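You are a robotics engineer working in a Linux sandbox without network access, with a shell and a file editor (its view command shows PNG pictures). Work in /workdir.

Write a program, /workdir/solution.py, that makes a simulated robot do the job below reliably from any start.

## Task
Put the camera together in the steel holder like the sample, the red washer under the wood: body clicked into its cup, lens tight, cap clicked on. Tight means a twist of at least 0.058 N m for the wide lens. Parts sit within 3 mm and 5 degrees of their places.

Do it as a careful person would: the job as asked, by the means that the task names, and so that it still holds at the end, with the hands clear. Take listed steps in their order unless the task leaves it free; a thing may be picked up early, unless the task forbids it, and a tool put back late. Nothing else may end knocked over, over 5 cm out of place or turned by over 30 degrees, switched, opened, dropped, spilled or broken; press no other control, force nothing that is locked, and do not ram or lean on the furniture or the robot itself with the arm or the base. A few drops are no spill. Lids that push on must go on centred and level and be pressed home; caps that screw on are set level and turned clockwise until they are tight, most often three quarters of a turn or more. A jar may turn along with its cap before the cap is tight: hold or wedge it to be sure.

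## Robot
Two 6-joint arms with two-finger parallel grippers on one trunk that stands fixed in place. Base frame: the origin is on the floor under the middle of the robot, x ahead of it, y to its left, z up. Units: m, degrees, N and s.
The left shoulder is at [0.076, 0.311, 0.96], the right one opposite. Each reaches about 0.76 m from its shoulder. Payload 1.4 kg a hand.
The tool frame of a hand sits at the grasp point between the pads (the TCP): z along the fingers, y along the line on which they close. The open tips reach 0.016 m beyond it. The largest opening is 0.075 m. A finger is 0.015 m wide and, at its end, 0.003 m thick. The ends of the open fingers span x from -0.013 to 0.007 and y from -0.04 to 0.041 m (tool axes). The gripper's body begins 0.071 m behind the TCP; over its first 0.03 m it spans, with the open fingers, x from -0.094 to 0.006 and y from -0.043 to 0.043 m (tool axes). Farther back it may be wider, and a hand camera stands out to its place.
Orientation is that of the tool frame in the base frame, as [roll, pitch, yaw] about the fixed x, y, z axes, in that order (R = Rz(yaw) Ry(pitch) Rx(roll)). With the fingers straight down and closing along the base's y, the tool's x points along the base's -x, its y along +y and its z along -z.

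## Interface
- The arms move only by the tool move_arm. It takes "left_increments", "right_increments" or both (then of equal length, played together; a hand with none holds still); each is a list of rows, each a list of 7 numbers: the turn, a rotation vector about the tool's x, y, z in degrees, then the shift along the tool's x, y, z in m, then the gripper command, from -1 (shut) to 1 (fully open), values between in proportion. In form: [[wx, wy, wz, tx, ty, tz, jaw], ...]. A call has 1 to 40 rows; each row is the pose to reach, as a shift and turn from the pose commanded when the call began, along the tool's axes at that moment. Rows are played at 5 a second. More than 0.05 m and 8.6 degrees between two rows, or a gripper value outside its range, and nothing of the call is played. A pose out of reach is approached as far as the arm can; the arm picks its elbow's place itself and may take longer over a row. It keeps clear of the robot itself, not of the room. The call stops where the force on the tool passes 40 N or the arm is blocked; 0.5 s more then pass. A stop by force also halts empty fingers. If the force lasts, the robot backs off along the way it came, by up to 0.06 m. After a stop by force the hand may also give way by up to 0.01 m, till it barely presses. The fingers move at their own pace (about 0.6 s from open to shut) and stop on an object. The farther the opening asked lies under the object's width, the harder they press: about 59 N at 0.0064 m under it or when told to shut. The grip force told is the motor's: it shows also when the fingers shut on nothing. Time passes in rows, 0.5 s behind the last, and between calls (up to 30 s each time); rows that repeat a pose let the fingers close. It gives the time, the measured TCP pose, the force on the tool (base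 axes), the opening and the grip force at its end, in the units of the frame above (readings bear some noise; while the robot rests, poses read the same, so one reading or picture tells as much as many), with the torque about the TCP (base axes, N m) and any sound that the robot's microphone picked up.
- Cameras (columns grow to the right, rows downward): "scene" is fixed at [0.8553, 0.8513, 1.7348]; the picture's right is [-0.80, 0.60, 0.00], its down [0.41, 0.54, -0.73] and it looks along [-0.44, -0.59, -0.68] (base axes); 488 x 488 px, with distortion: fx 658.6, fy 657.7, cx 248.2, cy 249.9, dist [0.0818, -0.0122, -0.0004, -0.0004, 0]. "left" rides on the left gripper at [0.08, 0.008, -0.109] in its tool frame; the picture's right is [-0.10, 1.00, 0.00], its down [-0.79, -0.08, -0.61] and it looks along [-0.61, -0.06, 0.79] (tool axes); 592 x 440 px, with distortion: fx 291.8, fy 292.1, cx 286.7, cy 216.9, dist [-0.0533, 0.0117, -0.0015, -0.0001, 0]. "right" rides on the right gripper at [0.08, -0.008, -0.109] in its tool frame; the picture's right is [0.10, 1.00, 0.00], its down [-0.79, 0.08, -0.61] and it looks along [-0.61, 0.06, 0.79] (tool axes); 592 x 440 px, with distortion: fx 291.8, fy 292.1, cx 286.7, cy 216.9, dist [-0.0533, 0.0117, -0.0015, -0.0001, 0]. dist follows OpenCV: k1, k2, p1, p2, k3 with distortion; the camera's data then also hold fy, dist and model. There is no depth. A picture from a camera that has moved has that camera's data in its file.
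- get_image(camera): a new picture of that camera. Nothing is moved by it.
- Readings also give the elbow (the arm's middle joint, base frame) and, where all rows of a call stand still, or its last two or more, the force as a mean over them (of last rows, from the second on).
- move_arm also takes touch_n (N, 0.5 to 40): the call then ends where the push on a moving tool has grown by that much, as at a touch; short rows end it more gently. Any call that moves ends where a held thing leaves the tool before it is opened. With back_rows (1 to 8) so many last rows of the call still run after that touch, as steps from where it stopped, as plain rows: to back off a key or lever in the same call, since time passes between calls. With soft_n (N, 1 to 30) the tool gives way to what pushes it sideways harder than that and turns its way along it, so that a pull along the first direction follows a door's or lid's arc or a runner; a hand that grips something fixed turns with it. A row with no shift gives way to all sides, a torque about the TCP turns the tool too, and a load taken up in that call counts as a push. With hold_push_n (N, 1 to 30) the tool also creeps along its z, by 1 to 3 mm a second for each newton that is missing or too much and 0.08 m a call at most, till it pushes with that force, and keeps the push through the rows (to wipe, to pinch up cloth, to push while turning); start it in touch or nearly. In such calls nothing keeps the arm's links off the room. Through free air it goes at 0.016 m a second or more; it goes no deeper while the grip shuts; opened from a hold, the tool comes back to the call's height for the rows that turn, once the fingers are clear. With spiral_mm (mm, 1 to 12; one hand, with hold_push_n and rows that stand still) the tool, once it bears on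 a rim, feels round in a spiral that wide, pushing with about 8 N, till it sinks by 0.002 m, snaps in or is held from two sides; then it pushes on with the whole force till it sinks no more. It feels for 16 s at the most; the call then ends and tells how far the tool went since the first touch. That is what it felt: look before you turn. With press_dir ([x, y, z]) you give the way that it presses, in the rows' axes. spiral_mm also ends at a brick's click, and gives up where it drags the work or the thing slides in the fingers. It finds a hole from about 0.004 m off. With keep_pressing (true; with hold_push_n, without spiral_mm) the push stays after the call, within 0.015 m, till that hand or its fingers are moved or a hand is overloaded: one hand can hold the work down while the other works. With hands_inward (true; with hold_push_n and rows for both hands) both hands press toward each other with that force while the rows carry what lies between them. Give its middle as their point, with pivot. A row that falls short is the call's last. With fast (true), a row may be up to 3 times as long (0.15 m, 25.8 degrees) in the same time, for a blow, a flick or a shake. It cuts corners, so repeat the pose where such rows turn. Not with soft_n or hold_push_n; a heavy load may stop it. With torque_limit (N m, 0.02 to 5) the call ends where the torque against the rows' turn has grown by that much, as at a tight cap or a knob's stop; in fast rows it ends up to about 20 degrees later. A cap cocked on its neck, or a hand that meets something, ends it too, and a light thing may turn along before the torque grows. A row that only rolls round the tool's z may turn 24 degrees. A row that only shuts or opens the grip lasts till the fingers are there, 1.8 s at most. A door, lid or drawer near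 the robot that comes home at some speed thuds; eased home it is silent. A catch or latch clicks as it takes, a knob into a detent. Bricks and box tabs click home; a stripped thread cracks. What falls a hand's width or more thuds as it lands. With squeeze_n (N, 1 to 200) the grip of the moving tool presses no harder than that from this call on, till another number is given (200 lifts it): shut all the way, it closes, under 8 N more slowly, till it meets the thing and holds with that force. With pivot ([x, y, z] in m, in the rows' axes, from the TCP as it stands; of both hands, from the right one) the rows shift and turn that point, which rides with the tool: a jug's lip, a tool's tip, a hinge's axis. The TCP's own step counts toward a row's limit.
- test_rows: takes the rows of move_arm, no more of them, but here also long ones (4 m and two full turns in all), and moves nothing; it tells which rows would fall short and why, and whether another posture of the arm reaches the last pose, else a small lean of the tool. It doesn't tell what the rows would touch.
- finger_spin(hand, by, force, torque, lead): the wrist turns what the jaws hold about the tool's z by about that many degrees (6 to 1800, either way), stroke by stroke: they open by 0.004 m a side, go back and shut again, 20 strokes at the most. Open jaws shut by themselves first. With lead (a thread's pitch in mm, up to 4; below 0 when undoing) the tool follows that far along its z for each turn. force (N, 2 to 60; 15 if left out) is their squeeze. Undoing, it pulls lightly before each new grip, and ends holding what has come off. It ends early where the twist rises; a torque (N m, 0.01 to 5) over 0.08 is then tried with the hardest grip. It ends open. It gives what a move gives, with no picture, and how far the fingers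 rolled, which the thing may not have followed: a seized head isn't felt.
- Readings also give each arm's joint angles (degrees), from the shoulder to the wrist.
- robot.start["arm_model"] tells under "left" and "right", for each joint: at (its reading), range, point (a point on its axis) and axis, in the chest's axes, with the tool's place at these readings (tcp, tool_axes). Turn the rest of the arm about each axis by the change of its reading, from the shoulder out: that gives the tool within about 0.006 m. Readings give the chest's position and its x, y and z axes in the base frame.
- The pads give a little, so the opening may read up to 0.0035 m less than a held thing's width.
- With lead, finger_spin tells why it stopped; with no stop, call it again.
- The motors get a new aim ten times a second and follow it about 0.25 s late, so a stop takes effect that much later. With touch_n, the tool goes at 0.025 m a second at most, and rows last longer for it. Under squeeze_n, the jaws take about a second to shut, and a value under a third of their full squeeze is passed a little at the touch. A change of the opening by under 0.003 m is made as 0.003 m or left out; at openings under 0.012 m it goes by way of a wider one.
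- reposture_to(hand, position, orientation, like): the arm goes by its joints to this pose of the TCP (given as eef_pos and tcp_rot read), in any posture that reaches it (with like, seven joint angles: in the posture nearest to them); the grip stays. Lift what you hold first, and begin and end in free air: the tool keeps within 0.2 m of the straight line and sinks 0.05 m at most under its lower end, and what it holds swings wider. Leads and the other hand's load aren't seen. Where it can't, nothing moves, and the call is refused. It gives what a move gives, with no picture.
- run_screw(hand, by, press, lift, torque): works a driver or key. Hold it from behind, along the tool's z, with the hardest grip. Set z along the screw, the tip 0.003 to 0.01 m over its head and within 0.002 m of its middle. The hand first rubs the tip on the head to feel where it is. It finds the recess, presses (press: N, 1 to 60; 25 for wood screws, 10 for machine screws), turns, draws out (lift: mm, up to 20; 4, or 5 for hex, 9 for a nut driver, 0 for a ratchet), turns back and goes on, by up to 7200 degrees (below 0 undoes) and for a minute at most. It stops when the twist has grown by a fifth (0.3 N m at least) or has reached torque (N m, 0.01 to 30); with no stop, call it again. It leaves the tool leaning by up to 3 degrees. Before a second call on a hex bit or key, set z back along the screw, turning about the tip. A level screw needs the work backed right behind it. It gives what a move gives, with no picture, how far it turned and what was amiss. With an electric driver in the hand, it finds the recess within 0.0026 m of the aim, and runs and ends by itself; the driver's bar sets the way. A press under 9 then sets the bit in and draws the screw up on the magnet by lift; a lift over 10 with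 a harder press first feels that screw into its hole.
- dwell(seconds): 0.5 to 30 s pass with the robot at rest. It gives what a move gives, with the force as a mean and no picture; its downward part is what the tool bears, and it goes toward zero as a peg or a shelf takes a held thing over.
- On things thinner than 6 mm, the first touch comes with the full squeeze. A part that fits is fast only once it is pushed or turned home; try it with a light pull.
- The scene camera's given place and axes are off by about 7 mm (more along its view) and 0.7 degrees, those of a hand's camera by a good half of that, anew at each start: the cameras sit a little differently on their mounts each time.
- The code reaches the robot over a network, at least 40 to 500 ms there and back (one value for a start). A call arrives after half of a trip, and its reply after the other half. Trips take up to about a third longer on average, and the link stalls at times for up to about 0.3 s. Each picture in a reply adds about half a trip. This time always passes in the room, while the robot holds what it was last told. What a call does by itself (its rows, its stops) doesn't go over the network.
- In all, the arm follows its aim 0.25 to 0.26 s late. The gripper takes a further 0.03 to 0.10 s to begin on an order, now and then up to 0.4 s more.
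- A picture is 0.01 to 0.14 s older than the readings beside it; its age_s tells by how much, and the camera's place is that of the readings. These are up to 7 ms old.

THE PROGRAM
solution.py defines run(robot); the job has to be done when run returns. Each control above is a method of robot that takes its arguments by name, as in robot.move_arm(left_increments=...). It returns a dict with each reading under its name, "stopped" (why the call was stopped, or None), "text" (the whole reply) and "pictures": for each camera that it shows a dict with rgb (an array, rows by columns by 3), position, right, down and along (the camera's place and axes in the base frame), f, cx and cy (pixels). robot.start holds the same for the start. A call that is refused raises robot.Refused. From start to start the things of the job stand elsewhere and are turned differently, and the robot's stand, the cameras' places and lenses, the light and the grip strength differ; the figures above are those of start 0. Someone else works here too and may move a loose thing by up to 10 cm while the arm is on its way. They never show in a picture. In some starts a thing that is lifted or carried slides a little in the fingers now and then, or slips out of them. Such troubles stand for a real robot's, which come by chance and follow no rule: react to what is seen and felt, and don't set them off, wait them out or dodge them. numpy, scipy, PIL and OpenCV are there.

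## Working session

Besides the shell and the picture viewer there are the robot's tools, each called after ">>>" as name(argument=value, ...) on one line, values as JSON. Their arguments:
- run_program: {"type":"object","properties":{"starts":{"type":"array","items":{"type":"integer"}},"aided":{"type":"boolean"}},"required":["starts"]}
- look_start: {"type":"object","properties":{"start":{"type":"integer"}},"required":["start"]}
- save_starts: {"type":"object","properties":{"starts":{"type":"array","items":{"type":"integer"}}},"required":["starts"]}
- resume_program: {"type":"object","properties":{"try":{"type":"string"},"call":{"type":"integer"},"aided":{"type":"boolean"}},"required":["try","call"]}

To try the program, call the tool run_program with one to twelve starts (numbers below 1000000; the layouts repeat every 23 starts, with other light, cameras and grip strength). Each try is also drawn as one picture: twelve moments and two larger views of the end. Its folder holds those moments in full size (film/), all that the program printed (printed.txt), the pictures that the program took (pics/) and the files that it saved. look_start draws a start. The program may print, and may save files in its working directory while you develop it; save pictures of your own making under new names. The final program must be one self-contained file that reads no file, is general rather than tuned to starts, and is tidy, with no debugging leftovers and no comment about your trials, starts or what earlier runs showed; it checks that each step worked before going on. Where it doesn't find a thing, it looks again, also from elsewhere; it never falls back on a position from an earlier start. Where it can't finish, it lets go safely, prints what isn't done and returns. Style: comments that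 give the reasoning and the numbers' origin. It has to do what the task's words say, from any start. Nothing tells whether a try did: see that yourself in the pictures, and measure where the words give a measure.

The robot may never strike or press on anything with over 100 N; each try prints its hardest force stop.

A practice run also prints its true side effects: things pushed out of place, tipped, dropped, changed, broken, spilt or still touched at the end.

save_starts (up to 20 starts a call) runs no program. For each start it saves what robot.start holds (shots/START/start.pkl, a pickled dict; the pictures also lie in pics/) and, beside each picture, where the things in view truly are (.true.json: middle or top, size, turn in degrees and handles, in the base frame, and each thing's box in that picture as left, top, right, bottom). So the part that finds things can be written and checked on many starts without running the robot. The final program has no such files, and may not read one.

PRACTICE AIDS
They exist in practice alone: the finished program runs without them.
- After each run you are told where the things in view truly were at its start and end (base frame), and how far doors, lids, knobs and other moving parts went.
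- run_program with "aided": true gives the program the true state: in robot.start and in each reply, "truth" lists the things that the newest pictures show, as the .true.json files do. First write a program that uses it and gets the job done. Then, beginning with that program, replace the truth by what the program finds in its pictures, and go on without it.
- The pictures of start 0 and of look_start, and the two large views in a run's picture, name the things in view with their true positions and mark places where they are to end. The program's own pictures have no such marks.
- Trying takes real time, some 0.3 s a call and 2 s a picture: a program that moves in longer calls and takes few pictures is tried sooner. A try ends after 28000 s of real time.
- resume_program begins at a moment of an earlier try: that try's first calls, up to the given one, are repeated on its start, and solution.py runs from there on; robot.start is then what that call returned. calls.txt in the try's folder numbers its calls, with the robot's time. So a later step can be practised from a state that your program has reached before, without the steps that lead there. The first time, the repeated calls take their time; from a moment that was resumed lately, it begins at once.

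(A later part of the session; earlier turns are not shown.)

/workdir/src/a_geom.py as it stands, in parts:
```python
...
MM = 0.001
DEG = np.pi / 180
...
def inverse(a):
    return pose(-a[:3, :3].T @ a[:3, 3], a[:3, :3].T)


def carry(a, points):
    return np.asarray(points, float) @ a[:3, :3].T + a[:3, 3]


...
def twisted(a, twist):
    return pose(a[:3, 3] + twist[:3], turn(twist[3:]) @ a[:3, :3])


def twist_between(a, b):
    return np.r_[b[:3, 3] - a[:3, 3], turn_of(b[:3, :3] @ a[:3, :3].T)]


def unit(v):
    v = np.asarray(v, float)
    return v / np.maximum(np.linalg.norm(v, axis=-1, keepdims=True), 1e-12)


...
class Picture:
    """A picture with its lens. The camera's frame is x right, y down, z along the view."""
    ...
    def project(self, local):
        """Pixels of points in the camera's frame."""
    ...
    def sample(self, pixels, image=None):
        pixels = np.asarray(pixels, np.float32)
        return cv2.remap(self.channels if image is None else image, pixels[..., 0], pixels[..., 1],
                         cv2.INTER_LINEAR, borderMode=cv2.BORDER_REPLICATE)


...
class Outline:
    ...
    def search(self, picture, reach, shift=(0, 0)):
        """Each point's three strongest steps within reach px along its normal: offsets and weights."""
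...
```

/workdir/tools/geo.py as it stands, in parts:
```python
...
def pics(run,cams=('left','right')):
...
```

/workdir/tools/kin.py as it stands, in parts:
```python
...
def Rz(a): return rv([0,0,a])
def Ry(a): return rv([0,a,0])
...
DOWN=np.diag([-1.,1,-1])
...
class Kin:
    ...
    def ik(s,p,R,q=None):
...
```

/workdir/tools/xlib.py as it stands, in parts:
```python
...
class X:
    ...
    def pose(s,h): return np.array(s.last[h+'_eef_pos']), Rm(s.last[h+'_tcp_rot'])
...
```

View /workdir/view/a.png

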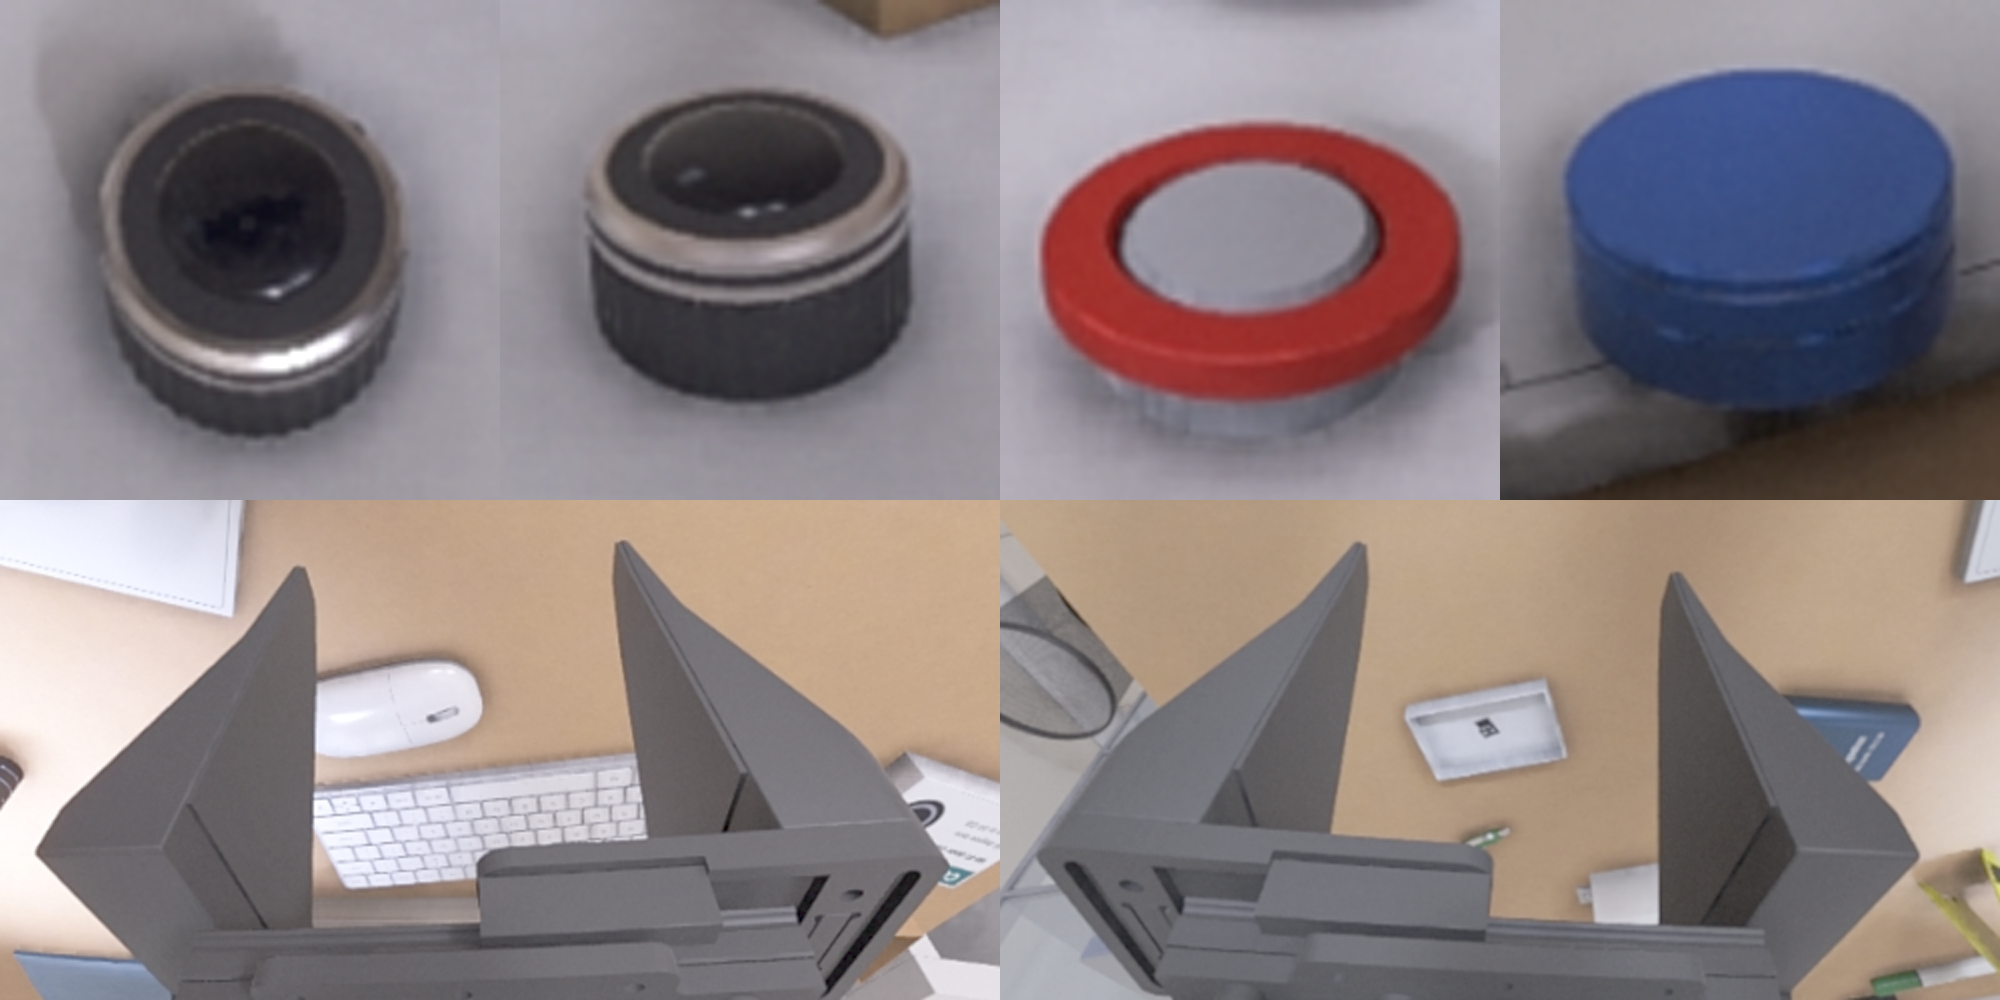

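```bash
cd /workdir && cat > tools/fing.py <<'EOF'
from geo import *
from scipy.ndimage import gaussian_filter1d
V=pics('runs/008_start11')
def tool(r,h): return pose(r[h+'_eef_pos'],Rotation.from_euler('xyz',r[h+'_tcp_rot'],degrees=True).as_matrix())
for h in ('left','right'):
    M=[inverse(tool(v['read'],h))@v['pic'].read for v in V if v['cam']==h]
    print(h,np.mean([m[:3,3] for m in M],0)*1000,Rotation.from_matrix([m[:3,:3] for m in M]).mean().as_matrix().T.round(4).tolist(),np.std([m[:3,3] for m in M],0)*1000)
h='right'; W=[v for v in V if v['cam']==h][:4]
M=inverse(tool(W[0]['read'],h))@W[0]['pic'].read
phis=np.arange(29,72,0.25); sl=np.arange(-1.1,1.1,0.002)
ims=[];E=[]
for v in W:
    ph,s=np.meshgrid(phis*DEG,sl,indexing='ij')
    d=np.stack([-np.sin(ph),s,np.cos(ph)],-1).reshape(-1,3)@M[:3,:3]
    px=v['pic'].project(d).reshape(*ph.shape,2)
    ch=v['pic'].sample(px); ims.append(v['pic'].sample(px,v['pic'].rgb)[...,::-1])
    u=ch[...,1]; w=v['read'][h+'_width']
    rows=[]
    for i in range(len(phis)):
        m=(u[i]<22)&(ch[i,:,0]<90)
        r=[]
        for sg in(-1,1):
            c=(sg*(w/2+0.002+max(0,phis[i]-38)*0.0005)-M[1,3])/(0.147-(phis[i]-32)*0.0016); k=np.argmin(abs(sl-c))
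            ks=np.flatnonzero(m); 
            if len(ks)==0 or abs(ks-k).min()>12: r+=[np.nan]*2; continue
            k=ks[abs(ks-k).argmin()]; a=b=k
            while m[a] and a>0:a-=1
            while m[b] and b<len(sl)-1:b+=1
            g=np.abs(np.gradient(ch[i,:,0])); e=[]
            for q in (a,b):
                lo=max(q-4,1); j=lo+np.argmax(g[lo:q+5]); j=min(j,len(sl)-2); e.append(sl[j]+0.002*np.clip((g[j+1]-g[j-1])/(2*(2*g[j]-g[j-1]-g[j+1])+1e-9),-1,1))
            r+=e
        rows.append(r)
    E.append(rows)
E=np.array(E); ws=np.array([v['read'][h+'_width'] for v in W])
for i in list(range(0,40,2))+list(range(40,len(phis),6)):
    s=f'{phis[i]:5.1f}'
    for j,sg in enumerate((-1,-1,1,1)):
        e=E[:,i,j]
        if np.isnan(e).any(): s+=' |'+' '*25; continue
        a,b=np.polyfit(sg*ws/2,e,1); rho=1/a; res=np.abs(np.polyval([a,b],sg*ws/2)-e).max()*292
        s+=' | %6.1f %6.1f %6.1f %4.1f'%((M[0,3]-rho*np.sin(phis[i]*DEG))*1000,(b*rho+M[1,3])*1000,(M[2,3]+rho*np.cos(phis[i]*DEG))*1000,res)
    if not np.isnan(E[:,i]).all(): print(s)
EOF
python3 tools/fing.py
```

```text
left [  79.78    7.64 -108.18] [[-0.0971, 0.9953, -0.0006], [-0.7879, -0.0772, -0.611], [-0.6081, -0.0589, 0.7917]] [0.46 0.33 0.19]
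right [  79.91   -7.88 -109.66] [[0.0977, 0.9952, -0.0012], [-0.7877, 0.0766, -0.6113], [-0.6083, 0.0607, 0.7914]] [0.16 0.17 0.15]
 30.5 |    8.4   -6.9   12.0  0.2 |    6.3   -3.9   15.5  0.3 |    6.7   -3.8   14.9  0.2 |    7.4   -0.8   13.7  0.3
 31.0 |    8.1   -7.3   10.0  0.1 |    5.2   -3.8   14.9  0.2 |    5.1   -3.8   15.0  0.2 |    7.8   -0.5   10.5  0.1
 31.5 |    8.1   -7.8    7.7  0.1 |    3.7   -3.9   15.0  0.1 |    3.7   -3.9   14.9  0.1 |    7.3    0.1    9.0  0.2
 32.0 |    8.1   -8.2    5.4  0.0 |    1.7   -4.0   15.7  0.1 |    2.4   -3.9   14.6  0.2 |    7.3    0.5    6.8  0.1
 32.5 |    8.3   -8.5    3.0  0.2 |    0.1   -4.1   15.8  0.1 |    0.8   -3.9   14.7  0.1 |    7.1    1.0    4.8  0.4
 33.0 |    8.1   -8.9    1.1  0.1 |   -1.0   -4.0   15.2  0.1 |   -1.0   -3.8   15.1  0.1 |    6.8    1.5    3.1  0.3
 33.5 |    8.2   -9.3   -1.1  0.1 |   -2.5   -3.9   15.0  0.2 |   -2.2   -3.9   14.5  0.1 |    6.8    1.8    1.0  0.1
 34.0 |    8.3   -9.6   -3.3  0.1 |   -3.5   -3.9   14.2  0.0 |   -3.8   -3.8   14.7  0.1 |    7.1    2.1   -1.5  0.1
 34.5 |    8.2  -10.0   -5.1  0.0 |   -4.8   -4.1   13.8  0.1 |   -4.7   -3.8   13.6  0.1 |    7.1    2.4   -3.6  0.1
 35.0 |    8.2  -10.3   -7.1  0.2 |   -5.5   -4.0   12.6  0.1 |   -5.3   -3.9   12.2  0.1 |    7.1    2.8   -5.5  0.1
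 35.5 |    8.3  -10.6   -9.0  0.2 |   -6.0   -3.9   11.0  0.1 |   -6.3   -3.9   11.4  0.1 |    7.3    3.0   -7.7  0.1
 36.0 |    8.0  -11.1  -10.4  0.0 |   -7.0   -4.0   10.2  0.2 |   -7.0   -4.0   10.2  0.2 |    6.8    3.6   -8.8  0.2
 36.5 |    8.6  -11.3  -13.1  0.0 |   -8.3   -4.1    9.7  0.1 |   -8.0   -4.0    9.3  0.1 |    6.8    4.0  -10.6  0.0
 37.0 |    8.7  -11.9  -15.0  0.1 |   -9.2   -4.0    8.8  0.0 |   -9.2   -3.9    8.8  0.1 |    7.1    4.4  -12.8  0.2
 37.5 |    8.5  -12.6  -16.4  0.0 |  -10.0   -4.1    7.7  0.2 |  -10.6   -3.8    8.5  0.1 |    6.9    5.2  -14.3  0.4
 38.0 |    8.6  -13.2  -18.2  0.2 |  -10.8   -4.0    6.7  0.1 |  -11.6   -3.7    7.7  0.1 |    7.1    5.8  -16.2  0.1
 38.5 |    8.8  -13.8  -20.1  0.2 |  -11.9   -4.0    5.9  0.1 |  -11.7   -3.9    5.6  0.1 |    7.2    6.5  -18.1  0.4
 39.0 |    8.8  -14.5  -21.7  0.1 |  -12.3   -4.0    4.3  0.3 |  -12.7   -3.9    4.9  0.2 |    6.5    7.4  -18.8  0.3
 40.5 |    8.7  -16.5  -26.2  0.2 |  -14.9   -4.1    1.6  0.1 |  -15.6   -3.8    2.3  0.1 |    6.4    9.3  -23.5  0.5
 42.0 |    8.4  -18.3  -30.1  0.1 |  -17.3   -4.1   -1.5  0.1 |  -17.0   -4.2   -1.9  0.2 |   41.1   -5.2  -66.4 28.8
 43.5 |    8.7  -20.0  -34.4  0.0 |  -19.9   -4.3   -4.3  0.1 |  -20.5   -3.7   -3.7  0.1 |    9.4   12.1  -35.2  8.7
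 45.0 |    8.5  -21.6  -38.2  0.0 |  -22.6   -4.5   -7.0  0.2 |  -22.9   -3.6   -6.7  0.1 |   40.7   -1.3  -70.3 19.9
 46.5 |    8.3  -23.3  -41.6  0.1 |  -25.4   -4.8   -9.6  0.1 |  -26.0   -3.3   -9.0  0.2 |    9.5   18.1  -42.7 19.8
 48.0 |    8.3  -24.7  -45.1  0.2 |  -28.3   -5.1  -12.1  0.1 |  -28.5   -3.2  -11.9  0.1 |   -1.3   29.5  -36.5 31.0
 49.5 |    8.1  -26.1  -48.2  0.2 |  -30.5   -5.2  -15.3  0.1 |  -30.8   -3.1  -15.0  0.2 |   20.2   13.3  -58.6 20.2
 51.0 |   11.5  -25.3  -54.2  2.1 |  -32.2   -5.0  -18.7  1.2 |  -33.2   -3.0  -18.0  0.1 |    7.0   19.8  -50.5  0.4
 52.5 |    9.9  -26.6  -55.9  1.9 |  -35.1   -5.4  -21.3  0.3 |  -36.3   -2.7  -20.4  0.1 |    6.6   21.4  -53.3  0.1
 54.0 |   10.3  -26.4  -59.0  2.1 |  -38.3   -5.8  -23.7  0.1 |  -39.0   -2.5  -23.1  0.2 |    6.5   21.6  -56.3  0.2
 55.5 |    9.9  -26.6  -61.5  2.0 |  -40.9   -6.0  -26.6  0.1 |  -40.9   -2.6  -26.6  0.2 |    6.5   21.6  -59.1  0.2
 57.0 |    9.8  -26.7  -64.1  2.0 |  -43.4   -6.2  -29.5  0.1 |  -43.6   -2.4  -29.4  0.2 |    6.3   21.5  -61.8  0.0
 58.5 |    9.6  -26.8  -66.5  2.0 |   31.3   31.2  -79.8 51.4 |   49.5  -33.8  -90.9 75.6 |    3.1   20.8  -62.5  0.3
 60.0 |    4.4  -30.4  -66.0  3.4 |   27.1   31.9  -79.1 48.4 |   50.1  -34.1  -92.4 73.5 |   -1.8   20.8  -62.4  0.2
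 61.5 |    9.4  -26.8  -71.3  2.2 |   23.1   32.2  -78.7 45.6 |   49.0  -34.0  -92.8 77.1 |   -6.9   20.8  -62.4  0.3
 63.0 |    0.3  -29.4  -69.0  0.4 |   19.0   32.4  -78.5 42.6 |   47.9  -33.8  -93.3 74.9 |  -12.9   20.8  -62.3  0.1
 64.5 |  -55.1  -60.7  -45.2 10.2 |  259.1  -85.3 -195.1  7.2 |                          |                         
 66.0 | -104.3  -84.9  -27.6  7.0 |  357.2 -134.8 -233.1  8.1 |                          |                         
 67.5 | -194.1 -128.0    3.9  9.4 |  590.0 -253.3 -320.9  6.4 |                          |                         
 69.0 | -374.1 -214.8   64.7  7.3 | 1312.8 -616.5 -582.9  2.7 |                          |                         
 70.5 |                          |                          |                          |                         
```

```bash
cd /workdir
cat > tools/reach2.py <<'EOF'
import sys; sys.path.insert(0,'tools')
from kin import *
st=pickle.load(open('shots/0/start.pkl','rb'))
K={h:Kin(st,h) for h in ['left','right']}
for H in [(0.505,0.06),(0.505,0.01),(0.505,-0.09),(0.555,0.01),(0.555,-0.09),(0.605,-0.04),(0.605,0.06),(0.655,-0.09),(0.655,0.06),(0.655,0.11)]:
  for h,sg in (('left',1),('right',-1)):
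    k=K[h]; out=[]
    for dy in (0,10,20,30,45):
      best=(-99,)
      for t in range(0,86,10):
        for off in (-0.035,0,0.035):
            R=Rz(-sg*(90-dy))@Ry(-t)@DOWN; ms=[]
            for z in (0.835,0.88):
                p=np.array([*H,z])+off*(Rz(-sg*(90-dy))@[1,0,0])
                q,m=k.ik(p,R,[35,55,70,20,90+sg*30,0]); ms.append(min(m,q[2]-22))
            if min(ms)>best[0]: best=(round(min(ms)),t,off)
      out.append(best)
    print(H,h,out)
EOF
python3 tools/reach2.py
```

```text
(0.505, 0.06) left [(43, 50, 0.035), (49, 40, 0), (58, 40, -0.035), (65, 40, 0), (74, 50, 0.035)]
(0.505, 0.06) right [(45, 50, -0.035), (51, 50, -0.035), (59, 50, -0.035), (68, 50, -0.035), (72, 50, -0.035)]
(0.505, 0.01) left [(45, 50, 0.035), (51, 50, 0.035), (60, 40, -0.035), (67, 40, -0.035), (73, 40, -0.035)]
(0.505, 0.01) right [(44, 50, 0), (51, 40, -0.035), (60, 40, -0.035), (67, 40, -0.035), (74, 50, 0)]
(0.505, -0.09) left [(40, 60, 0), (53, 50, -0.035), (61, 50, -0.035), (68, 60, 0), (71, 50, -0.035)]
(0.505, -0.09) right [(41, 50, 0.035), (48, 40, 0), (57, 40, 0), (63, 40, 0), (72, 40, 0)]
(0.555, 0.01) left [(33, 60, 0), (46, 50, -0.035), (52, 50, -0.035), (60, 50, -0.035), (74, 50, -0.035)]
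(0.555, 0.01) right [(34, 60, 0), (45, 50, -0.035), (53, 50, -0.035), (61, 50, -0.035), (72, 50, -0.035)]
(0.555, -0.09) left [(31, 70, 0), (44, 60, -0.035), (53, 60, -0.035), (64, 60, -0.035), (68, 60, -0.035)]
(0.555, -0.09) right [(31, 60, 0.035), (43, 50, 0), (51, 50, 0.035), (59, 40, -0.035), (69, 40, -0.035)]
(0.605, -0.04) left [(20, 80, 0.035), (34, 70, 0), (45, 60, -0.035), (56, 60, -0.035), (65, 60, -0.035)]
(0.605, -0.04) right [(15, 80, 0.035), (34, 60, -0.035), (44, 60, 0), (52, 60, 0), (66, 60, -0.035)]
(0.605, 0.06) left [(14, 70, 0.035), (33, 60, -0.035), (42, 60, 0), (54, 50, -0.035), (65, 60, 0)]
(0.605, 0.06) right [(21, 80, 0), (33, 70, -0.035), (44, 70, 0), (55, 70, -0.035), (61, 60, -0.035)]
(0.655, -0.09) left [(-99,), (12, 80, -0.035), (35, 80, -0.035), (47, 80, -0.035), (49, 70, -0.035)]
(0.655, -0.09) right [(-99,), (19, 80, 0.035), (32, 70, 0), (45, 60, -0.035), (59, 60, -0.035)]
(0.655, 0.06) left [(-99,), (20, 80, 0.035), (34, 70, 0), (46, 60, -0.035), (60, 60, -0.035)]
(0.655, 0.06) right [(-99,), (21, 80, -0.035), (38, 80, -0.035), (50, 80, -0.035), (55, 70, -0.035)]
(0.655, 0.11) left [(-99,), (18, 80, 0.035), (30, 70, 0), (44, 60, -0.035), (58, 60, -0.035)]
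(0.655, 0.11) right [(-99,), (1, 80, -0.035), (31, 80, -0.035), (43, 80, -0.035), (48, 80, -0.035)]
```

```bash
cd /workdir
cat >> src/a_geom.py <<'EOF'


# ---------------------------------------------------------------- the hand as its camera sees it
# A finger's outline in tool axes (mm; y counts outward from the pad), triangulated from pictures at several
# openings: the pad's slanting far edge up to the tip, and the back of the straight near edge.
FINGER_FAR = np.array([(-41, 2.0, -26.6), (-30.6, 1.1, -15.1), (-22.7, 0.45, -6.9), (-15.2, 0.1, 1.9),
                       (-9.2, 0.05, 8.8), (-5.4, 0.05, 12.6), (-3.6, 0, 14.5), (0.5, 0, 15.2), (5, 0, 15.2)])
FINGER_NEAR = np.array([(7.7, 3.2, 10.5), (7.6, 4.95, 2.0), (7.6, 6.8, -8.3), (7.8, 8.0, -13.9),
                        (7.8, 10.1, -19.1), (7.6, 14.5, -30.1), (7.6, 19.4, -41.6), (7.4, 22.2, -48.2)])
FINGER_ROOT = np.array([(8, 26, -53), (8, 26, -64), (8, 0, -64), (-60, 3, -48), (-60, 26, -53), (7.5, 0, 15.5)])


def both_fingers(points, width):
    return [points * MM * [1, side, 1] + [0, side * width / 2, 0] for side in (-1, 1)]


def hide_gripper(picture, mount, width, rim):
    """Marks the part of a hand's picture that the gripper covers. mount is the camera in the tool's frame."""
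    half = max(0.046, width / 2 + 0.027)
    body = np.array([(x, y, z) for x in (-0.094, 0.009) for y in np.linspace(-half, half, 5) for z in (-0.053, -0.12)])
    picture.hidden[:] = 0
    for points in both_fingers(np.vstack([FINGER_FAR, FINGER_NEAR, FINGER_ROOT]), width) + [body]:
        hull = cv2.convexHull(np.round(picture.project(carry(inverse(mount), points))).astype(np.int32))
        cv2.fillConvexPoly(picture.hidden, hull, 1)
    picture.hidden = cv2.dilate(picture.hidden, np.ones((2 * rim + 1, 2 * rim + 1), np.uint8))


class FingerOutline(Outline):
    """The two fingers' outlines in tool axes; they are darker than nearly all that lies behind them."""

    def __init__(self, picture, mount, width):
        points, ahead, inner = [], [], []
        for line in (FINGER_FAR, FINGER_NEAR):
            run = np.r_[0, np.cumsum(np.linalg.norm(np.diff(line, axis=0), axis=1))]
            steps = np.arange(0, run[-1] - 0.2, 1.0)
            here, later = (np.stack([np.interp(steps + d, run, c) for c in line.T], 1) for d in (0, 0.1))
            points += both_fingers(here, width)
            ahead += both_fingers(later, width)
            inner += both_fingers(np.tile([0, 5, -20.0], (len(here), 1)), width)
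        self.points = np.vstack(points)
        self.pixels, later, inner = (picture.project(carry(inverse(mount), np.vstack(p))) for p in (points, ahead, inner))
        along = unit(later - self.pixels)
        normals = np.c_[-along[:, 1], along[:, 0]]
        self.normals = normals * np.sign((normals * (self.pixels - inner)).sum(1))[:, None]
        self.mix, self.signed = np.tile(unit([3, 1, 0]), (len(along), 1)), np.ones(len(along), bool)


def best_shifts(picture, outline, reach, count=3):
    """The few shifts of the whole outline (px) at which most of it lies on steps of the expected colour."""
    stride = max(1.5, reach / 14)
    line = np.arange(-np.ceil(reach / stride), np.ceil(reach / stride) + 1) * stride
    shifts = np.stack(np.meshgrid(line, line), -1).reshape(-1, 2)
    strength = outline.steps(picture, outline.pixels[:, None] + shifts, stride) * stride
    score = np.clip((strength - 2) / 10, 0, 1).mean(0).reshape(len(line), -1).astype(np.float32)
    peaks = np.flatnonzero(score >= cv2.dilate(score, np.ones((3, 3), np.uint8)))
    return shifts[peaks[np.argsort(-score.ravel()[peaks])[:count]]]


def pixel_rates(picture, camera, points, normals):
    """How fast each edge point's pixel moves along its normal as the point moves (px/m, base axes)."""
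    local = carry(inverse(camera), points)
    here = picture.project(local)
    rates = [((picture.project(local + step) - here) * normals).sum(1) / 1e-5 for step in np.eye(3) * 1e-5]
    return np.stack(rates, 1) @ camera[:3, :3].T


def matched(offsets, weights, moved, sigma):
    """Soft choice among each point's steps, given how far the fit has moved the point: target and trust."""
    near = weights * np.exp(-0.5 * ((offsets - moved[:, None]) / sigma) ** 2)
    total = near.sum(1)
    return (near * offsets).sum(1) / np.maximum(total, 1e-9), total / (total + 0.15) * np.minimum(weights.max(1), 1)
EOF
cat >> tools/geo.py <<'EOF'
def mount0(h):
    sg=1 if h=='left' else -1
    A=np.array([[-.0974*sg,.9952,0],[-.7878,-.077*sg,-.611],[-.6082,-.0598*sg,.7916]]).T
    return pose([.08,.008*sg,-.109],Rotation.from_matrix(A).as_matrix())
def tool(r,h): return pose(r[h+'_eef_pos'],Rotation.from_euler('xyz',r[h+'_tcp_rot'],degrees=True).as_matrix())
def fitcam(pic,make,cam0,sig,reach=25,sched=(6,4,2.5,1.5,1,.7,.7)):
    best=None
    o=make(cam0)
    for sh in best_shifts(pic,o,reach,3) if reach else [(0,0)]:
        cam=cam0.copy()
        for k,sg in enumerate(sched):
            oo=make(cam) if k else o
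            off,w=oo.search(pic,int(2.5*sg+1),sh if k==0 else (0,0))
            g=pixel_rates(pic,cam,oo.points,oo.normals); J=-np.c_[g,np.cross(oo.points-cam[:3,3],g)]
            mv=oo.normals@np.array(sh,float) if k==0 else np.zeros(len(g)); e=twist_between(cam0,cam); L=np.diag(1/np.array(sig)**2)
            for it in range(4):
                t,tw=matched(off,w,mv,sg); d=np.linalg.solve(J.T@(J*tw[:,None])/sg**2+L,J.T@(tw*t)/sg**2-L@e); mv=J@d
            cam=twisted(cam,d)
        sc=tw.sum()/len(o.points)
        if best is None or sc>best[0]: best=(sc,cam,oo,tw,np.sqrt((tw*(t-mv)**2).sum()/tw.sum()))
    return best
def fitmount(pic,h,w,rs=.25):
    return fitcam(pic,lambda m:FingerOutline(pic,m,w),mount0(h),[.0025]*3+[rs*DEG]*3,20)
EOF
cat > tools/t2.py <<'EOF'
from geo import *
E={'left':[],'right':[]}
for i in range(23):
    st=pickle.load(open(f'shots/{i}/start.pkl','rb')); P=st.get('pictures',st)
    s=''
    for h in E:
        pic=Picture(P[h]); sc,m,o,tw,rms=fitmount(pic,h,st[h+'_width'])
        tcp=carry(inverse(m),[0,0,0.005]); e=mount0(h)[:3,:3]@(carry(inverse(mount0(h)),[0,0,.005])-tcp)
        E[h].append(np.r_[e*1000,twist_between(mount0(h),m)[3:]/DEG]); s+=f' {sc:.2f} {rms:.2f} {E[h][-1]}'
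    if i<8: print(i,s)
for h in E: print(h,np.mean(E[h],0),np.std(E[h],0))
for v in pics('runs/008_start11')[:20]:
    h=v['cam']; sc,m,o,tw,rms=fitmount(v['pic'],h,v['read'][h+'_width'])
    print(h,v['read'][h+'_width'],round(sc,2),round(rms,2),carry(inverse(m),[0,0,0.005])*1000,twist_between(mount0(h),m)[3:]/DEG)
EOF
time python3 tools/t2.py
```

```text
0  0.80 0.25 [ 1.87  0.29 -3.95  0.49 -0.02 -0.43] 0.82 0.29 [ 6.07 -1.85 -6.61  0.29  0.05 -0.02]
1  0.86 0.24 [ 1.22 -2.19 -2.45 -0.32  0.25  0.08] 0.72 0.30 [-2.65 -0.11  0.44 -0.22  0.69  0.17]
2  0.85 0.26 [-0.29 -1.06 -3.77 -0.14  0.17  0.06] 0.70 0.27 [ 2.35  1.01 -1.37  0.18  0.27 -0.16]
3  0.85 0.26 [ 2.89 -2.39 -0.51 -0.05  0.07  0.14] 0.73 0.29 [ 2.57  4.04 -1.34 -0.06  0.43  0.09]
4  0.83 0.25 [ 0.12 -3.04  0.82 -0.13  0.21  0.08] 0.83 0.30 [ 6.13 -1.76 -5.02  0.02  0.01  0.1 ]
5  0.83 0.24 [ 0.04 -0.61 -3.45  0.19  0.12 -0.39] 0.84 0.27 [ 2.52 -3.67 -5.43  0.05  0.35 -0.06]
6  0.85 0.26 [ 5.9  -1.23  1.09  0.06  0.22 -0.19] 0.81 0.25 [ 4.48 -1.74  2.35  0.22  0.34  0.09]
7  0.82 0.28 [ 3.3  -4.19 -0.91  0.03  0.07 -0.2 ] 0.78 0.28 [-4.14  0.48  6.45 -0.09  0.33  0.23]
left [ 1.61 -0.68 -0.99 -0.05  0.21 -0.12] [4.1  1.98 4.22 0.2  0.19 0.16]
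right [ 1.01  1.24 -0.55 -0.02  0.24 -0.01] [3.35 2.6  4.24 0.17 0.23 0.15]
right 0.075 0.81 0.26 [ -4.2   -7.14 139.94] [ 0.16 -0.05 -0.35]
right 0.0559 0.82 0.22 [ -4.18  -7.1  139.7 ] [ 0.11 -0.01 -0.38]
right 0.0379 0.83 0.24 [ -4.16  -7.13 139.73] [ 0.04  0.05 -0.43]
right 0.0191 0.86 0.24 [ -4.18  -7.24 140.42] [ 0.01  0.05 -0.4 ]
right 0.0 0.5 0.42 [ -4.34  -6.04 148.1 ] [0.17 0.62 0.31]
right 0.075 0.81 0.26 [ -4.19  -7.13 139.9 ] [ 0.14 -0.04 -0.36]
left 0.075 0.86 0.23 [  1.45  -7.73 137.23] [ 0.2   0.22 -0.24]
left 0.0559 0.85 0.26 [  1.46  -7.7  136.97] [ 0.16  0.23 -0.29]
left 0.0379 0.86 0.23 [  1.45  -7.75 137.03] [ 0.14  0.21 -0.27]
left 0.0191 0.86 0.25 [  1.48  -8.03 138.33] [ 0.13  0.08 -0.31]
left 0.0 0.5 0.46 [  1.64  -7.   147.05] [0.23 0.6  0.62]
left 0.075 0.86 0.23 [  1.45  -7.72 137.21] [ 0.21  0.23 -0.22]
left 0.075 0.82 0.27 [  1.47  -7.72 137.21] [ 0.25  0.23 -0.24]
left 0.075 0.8 0.33 [  1.46  -7.66 137.21] [ 0.25  0.31 -0.23]
left 0.075 0.69 0.28 [  1.6   -7.73 137.49] [ 0.29  0.3  -0.37]
left 0.075 0.86 0.25 [  1.48  -7.61 137.09] [ 0.23  0.3  -0.26]
left 0.075 0.81 0.26 [  1.51  -7.72 137.35] [ 0.26  0.31 -0.27]
left 0.075 0.76 0.25 [  1.57  -7.78 137.39] [ 0.25  0.28 -0.36]
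left 0.075 0.84 0.27 [  1.45  -7.67 137.2 ] [ 0.16  0.25 -0.27]
left 0.075 0.82 0.29 [  1.44  -7.73 137.33] [ 0.2   0.25 -0.25]
real	0m3.644s
user	0m3.532s
sys	0m0.299s
```

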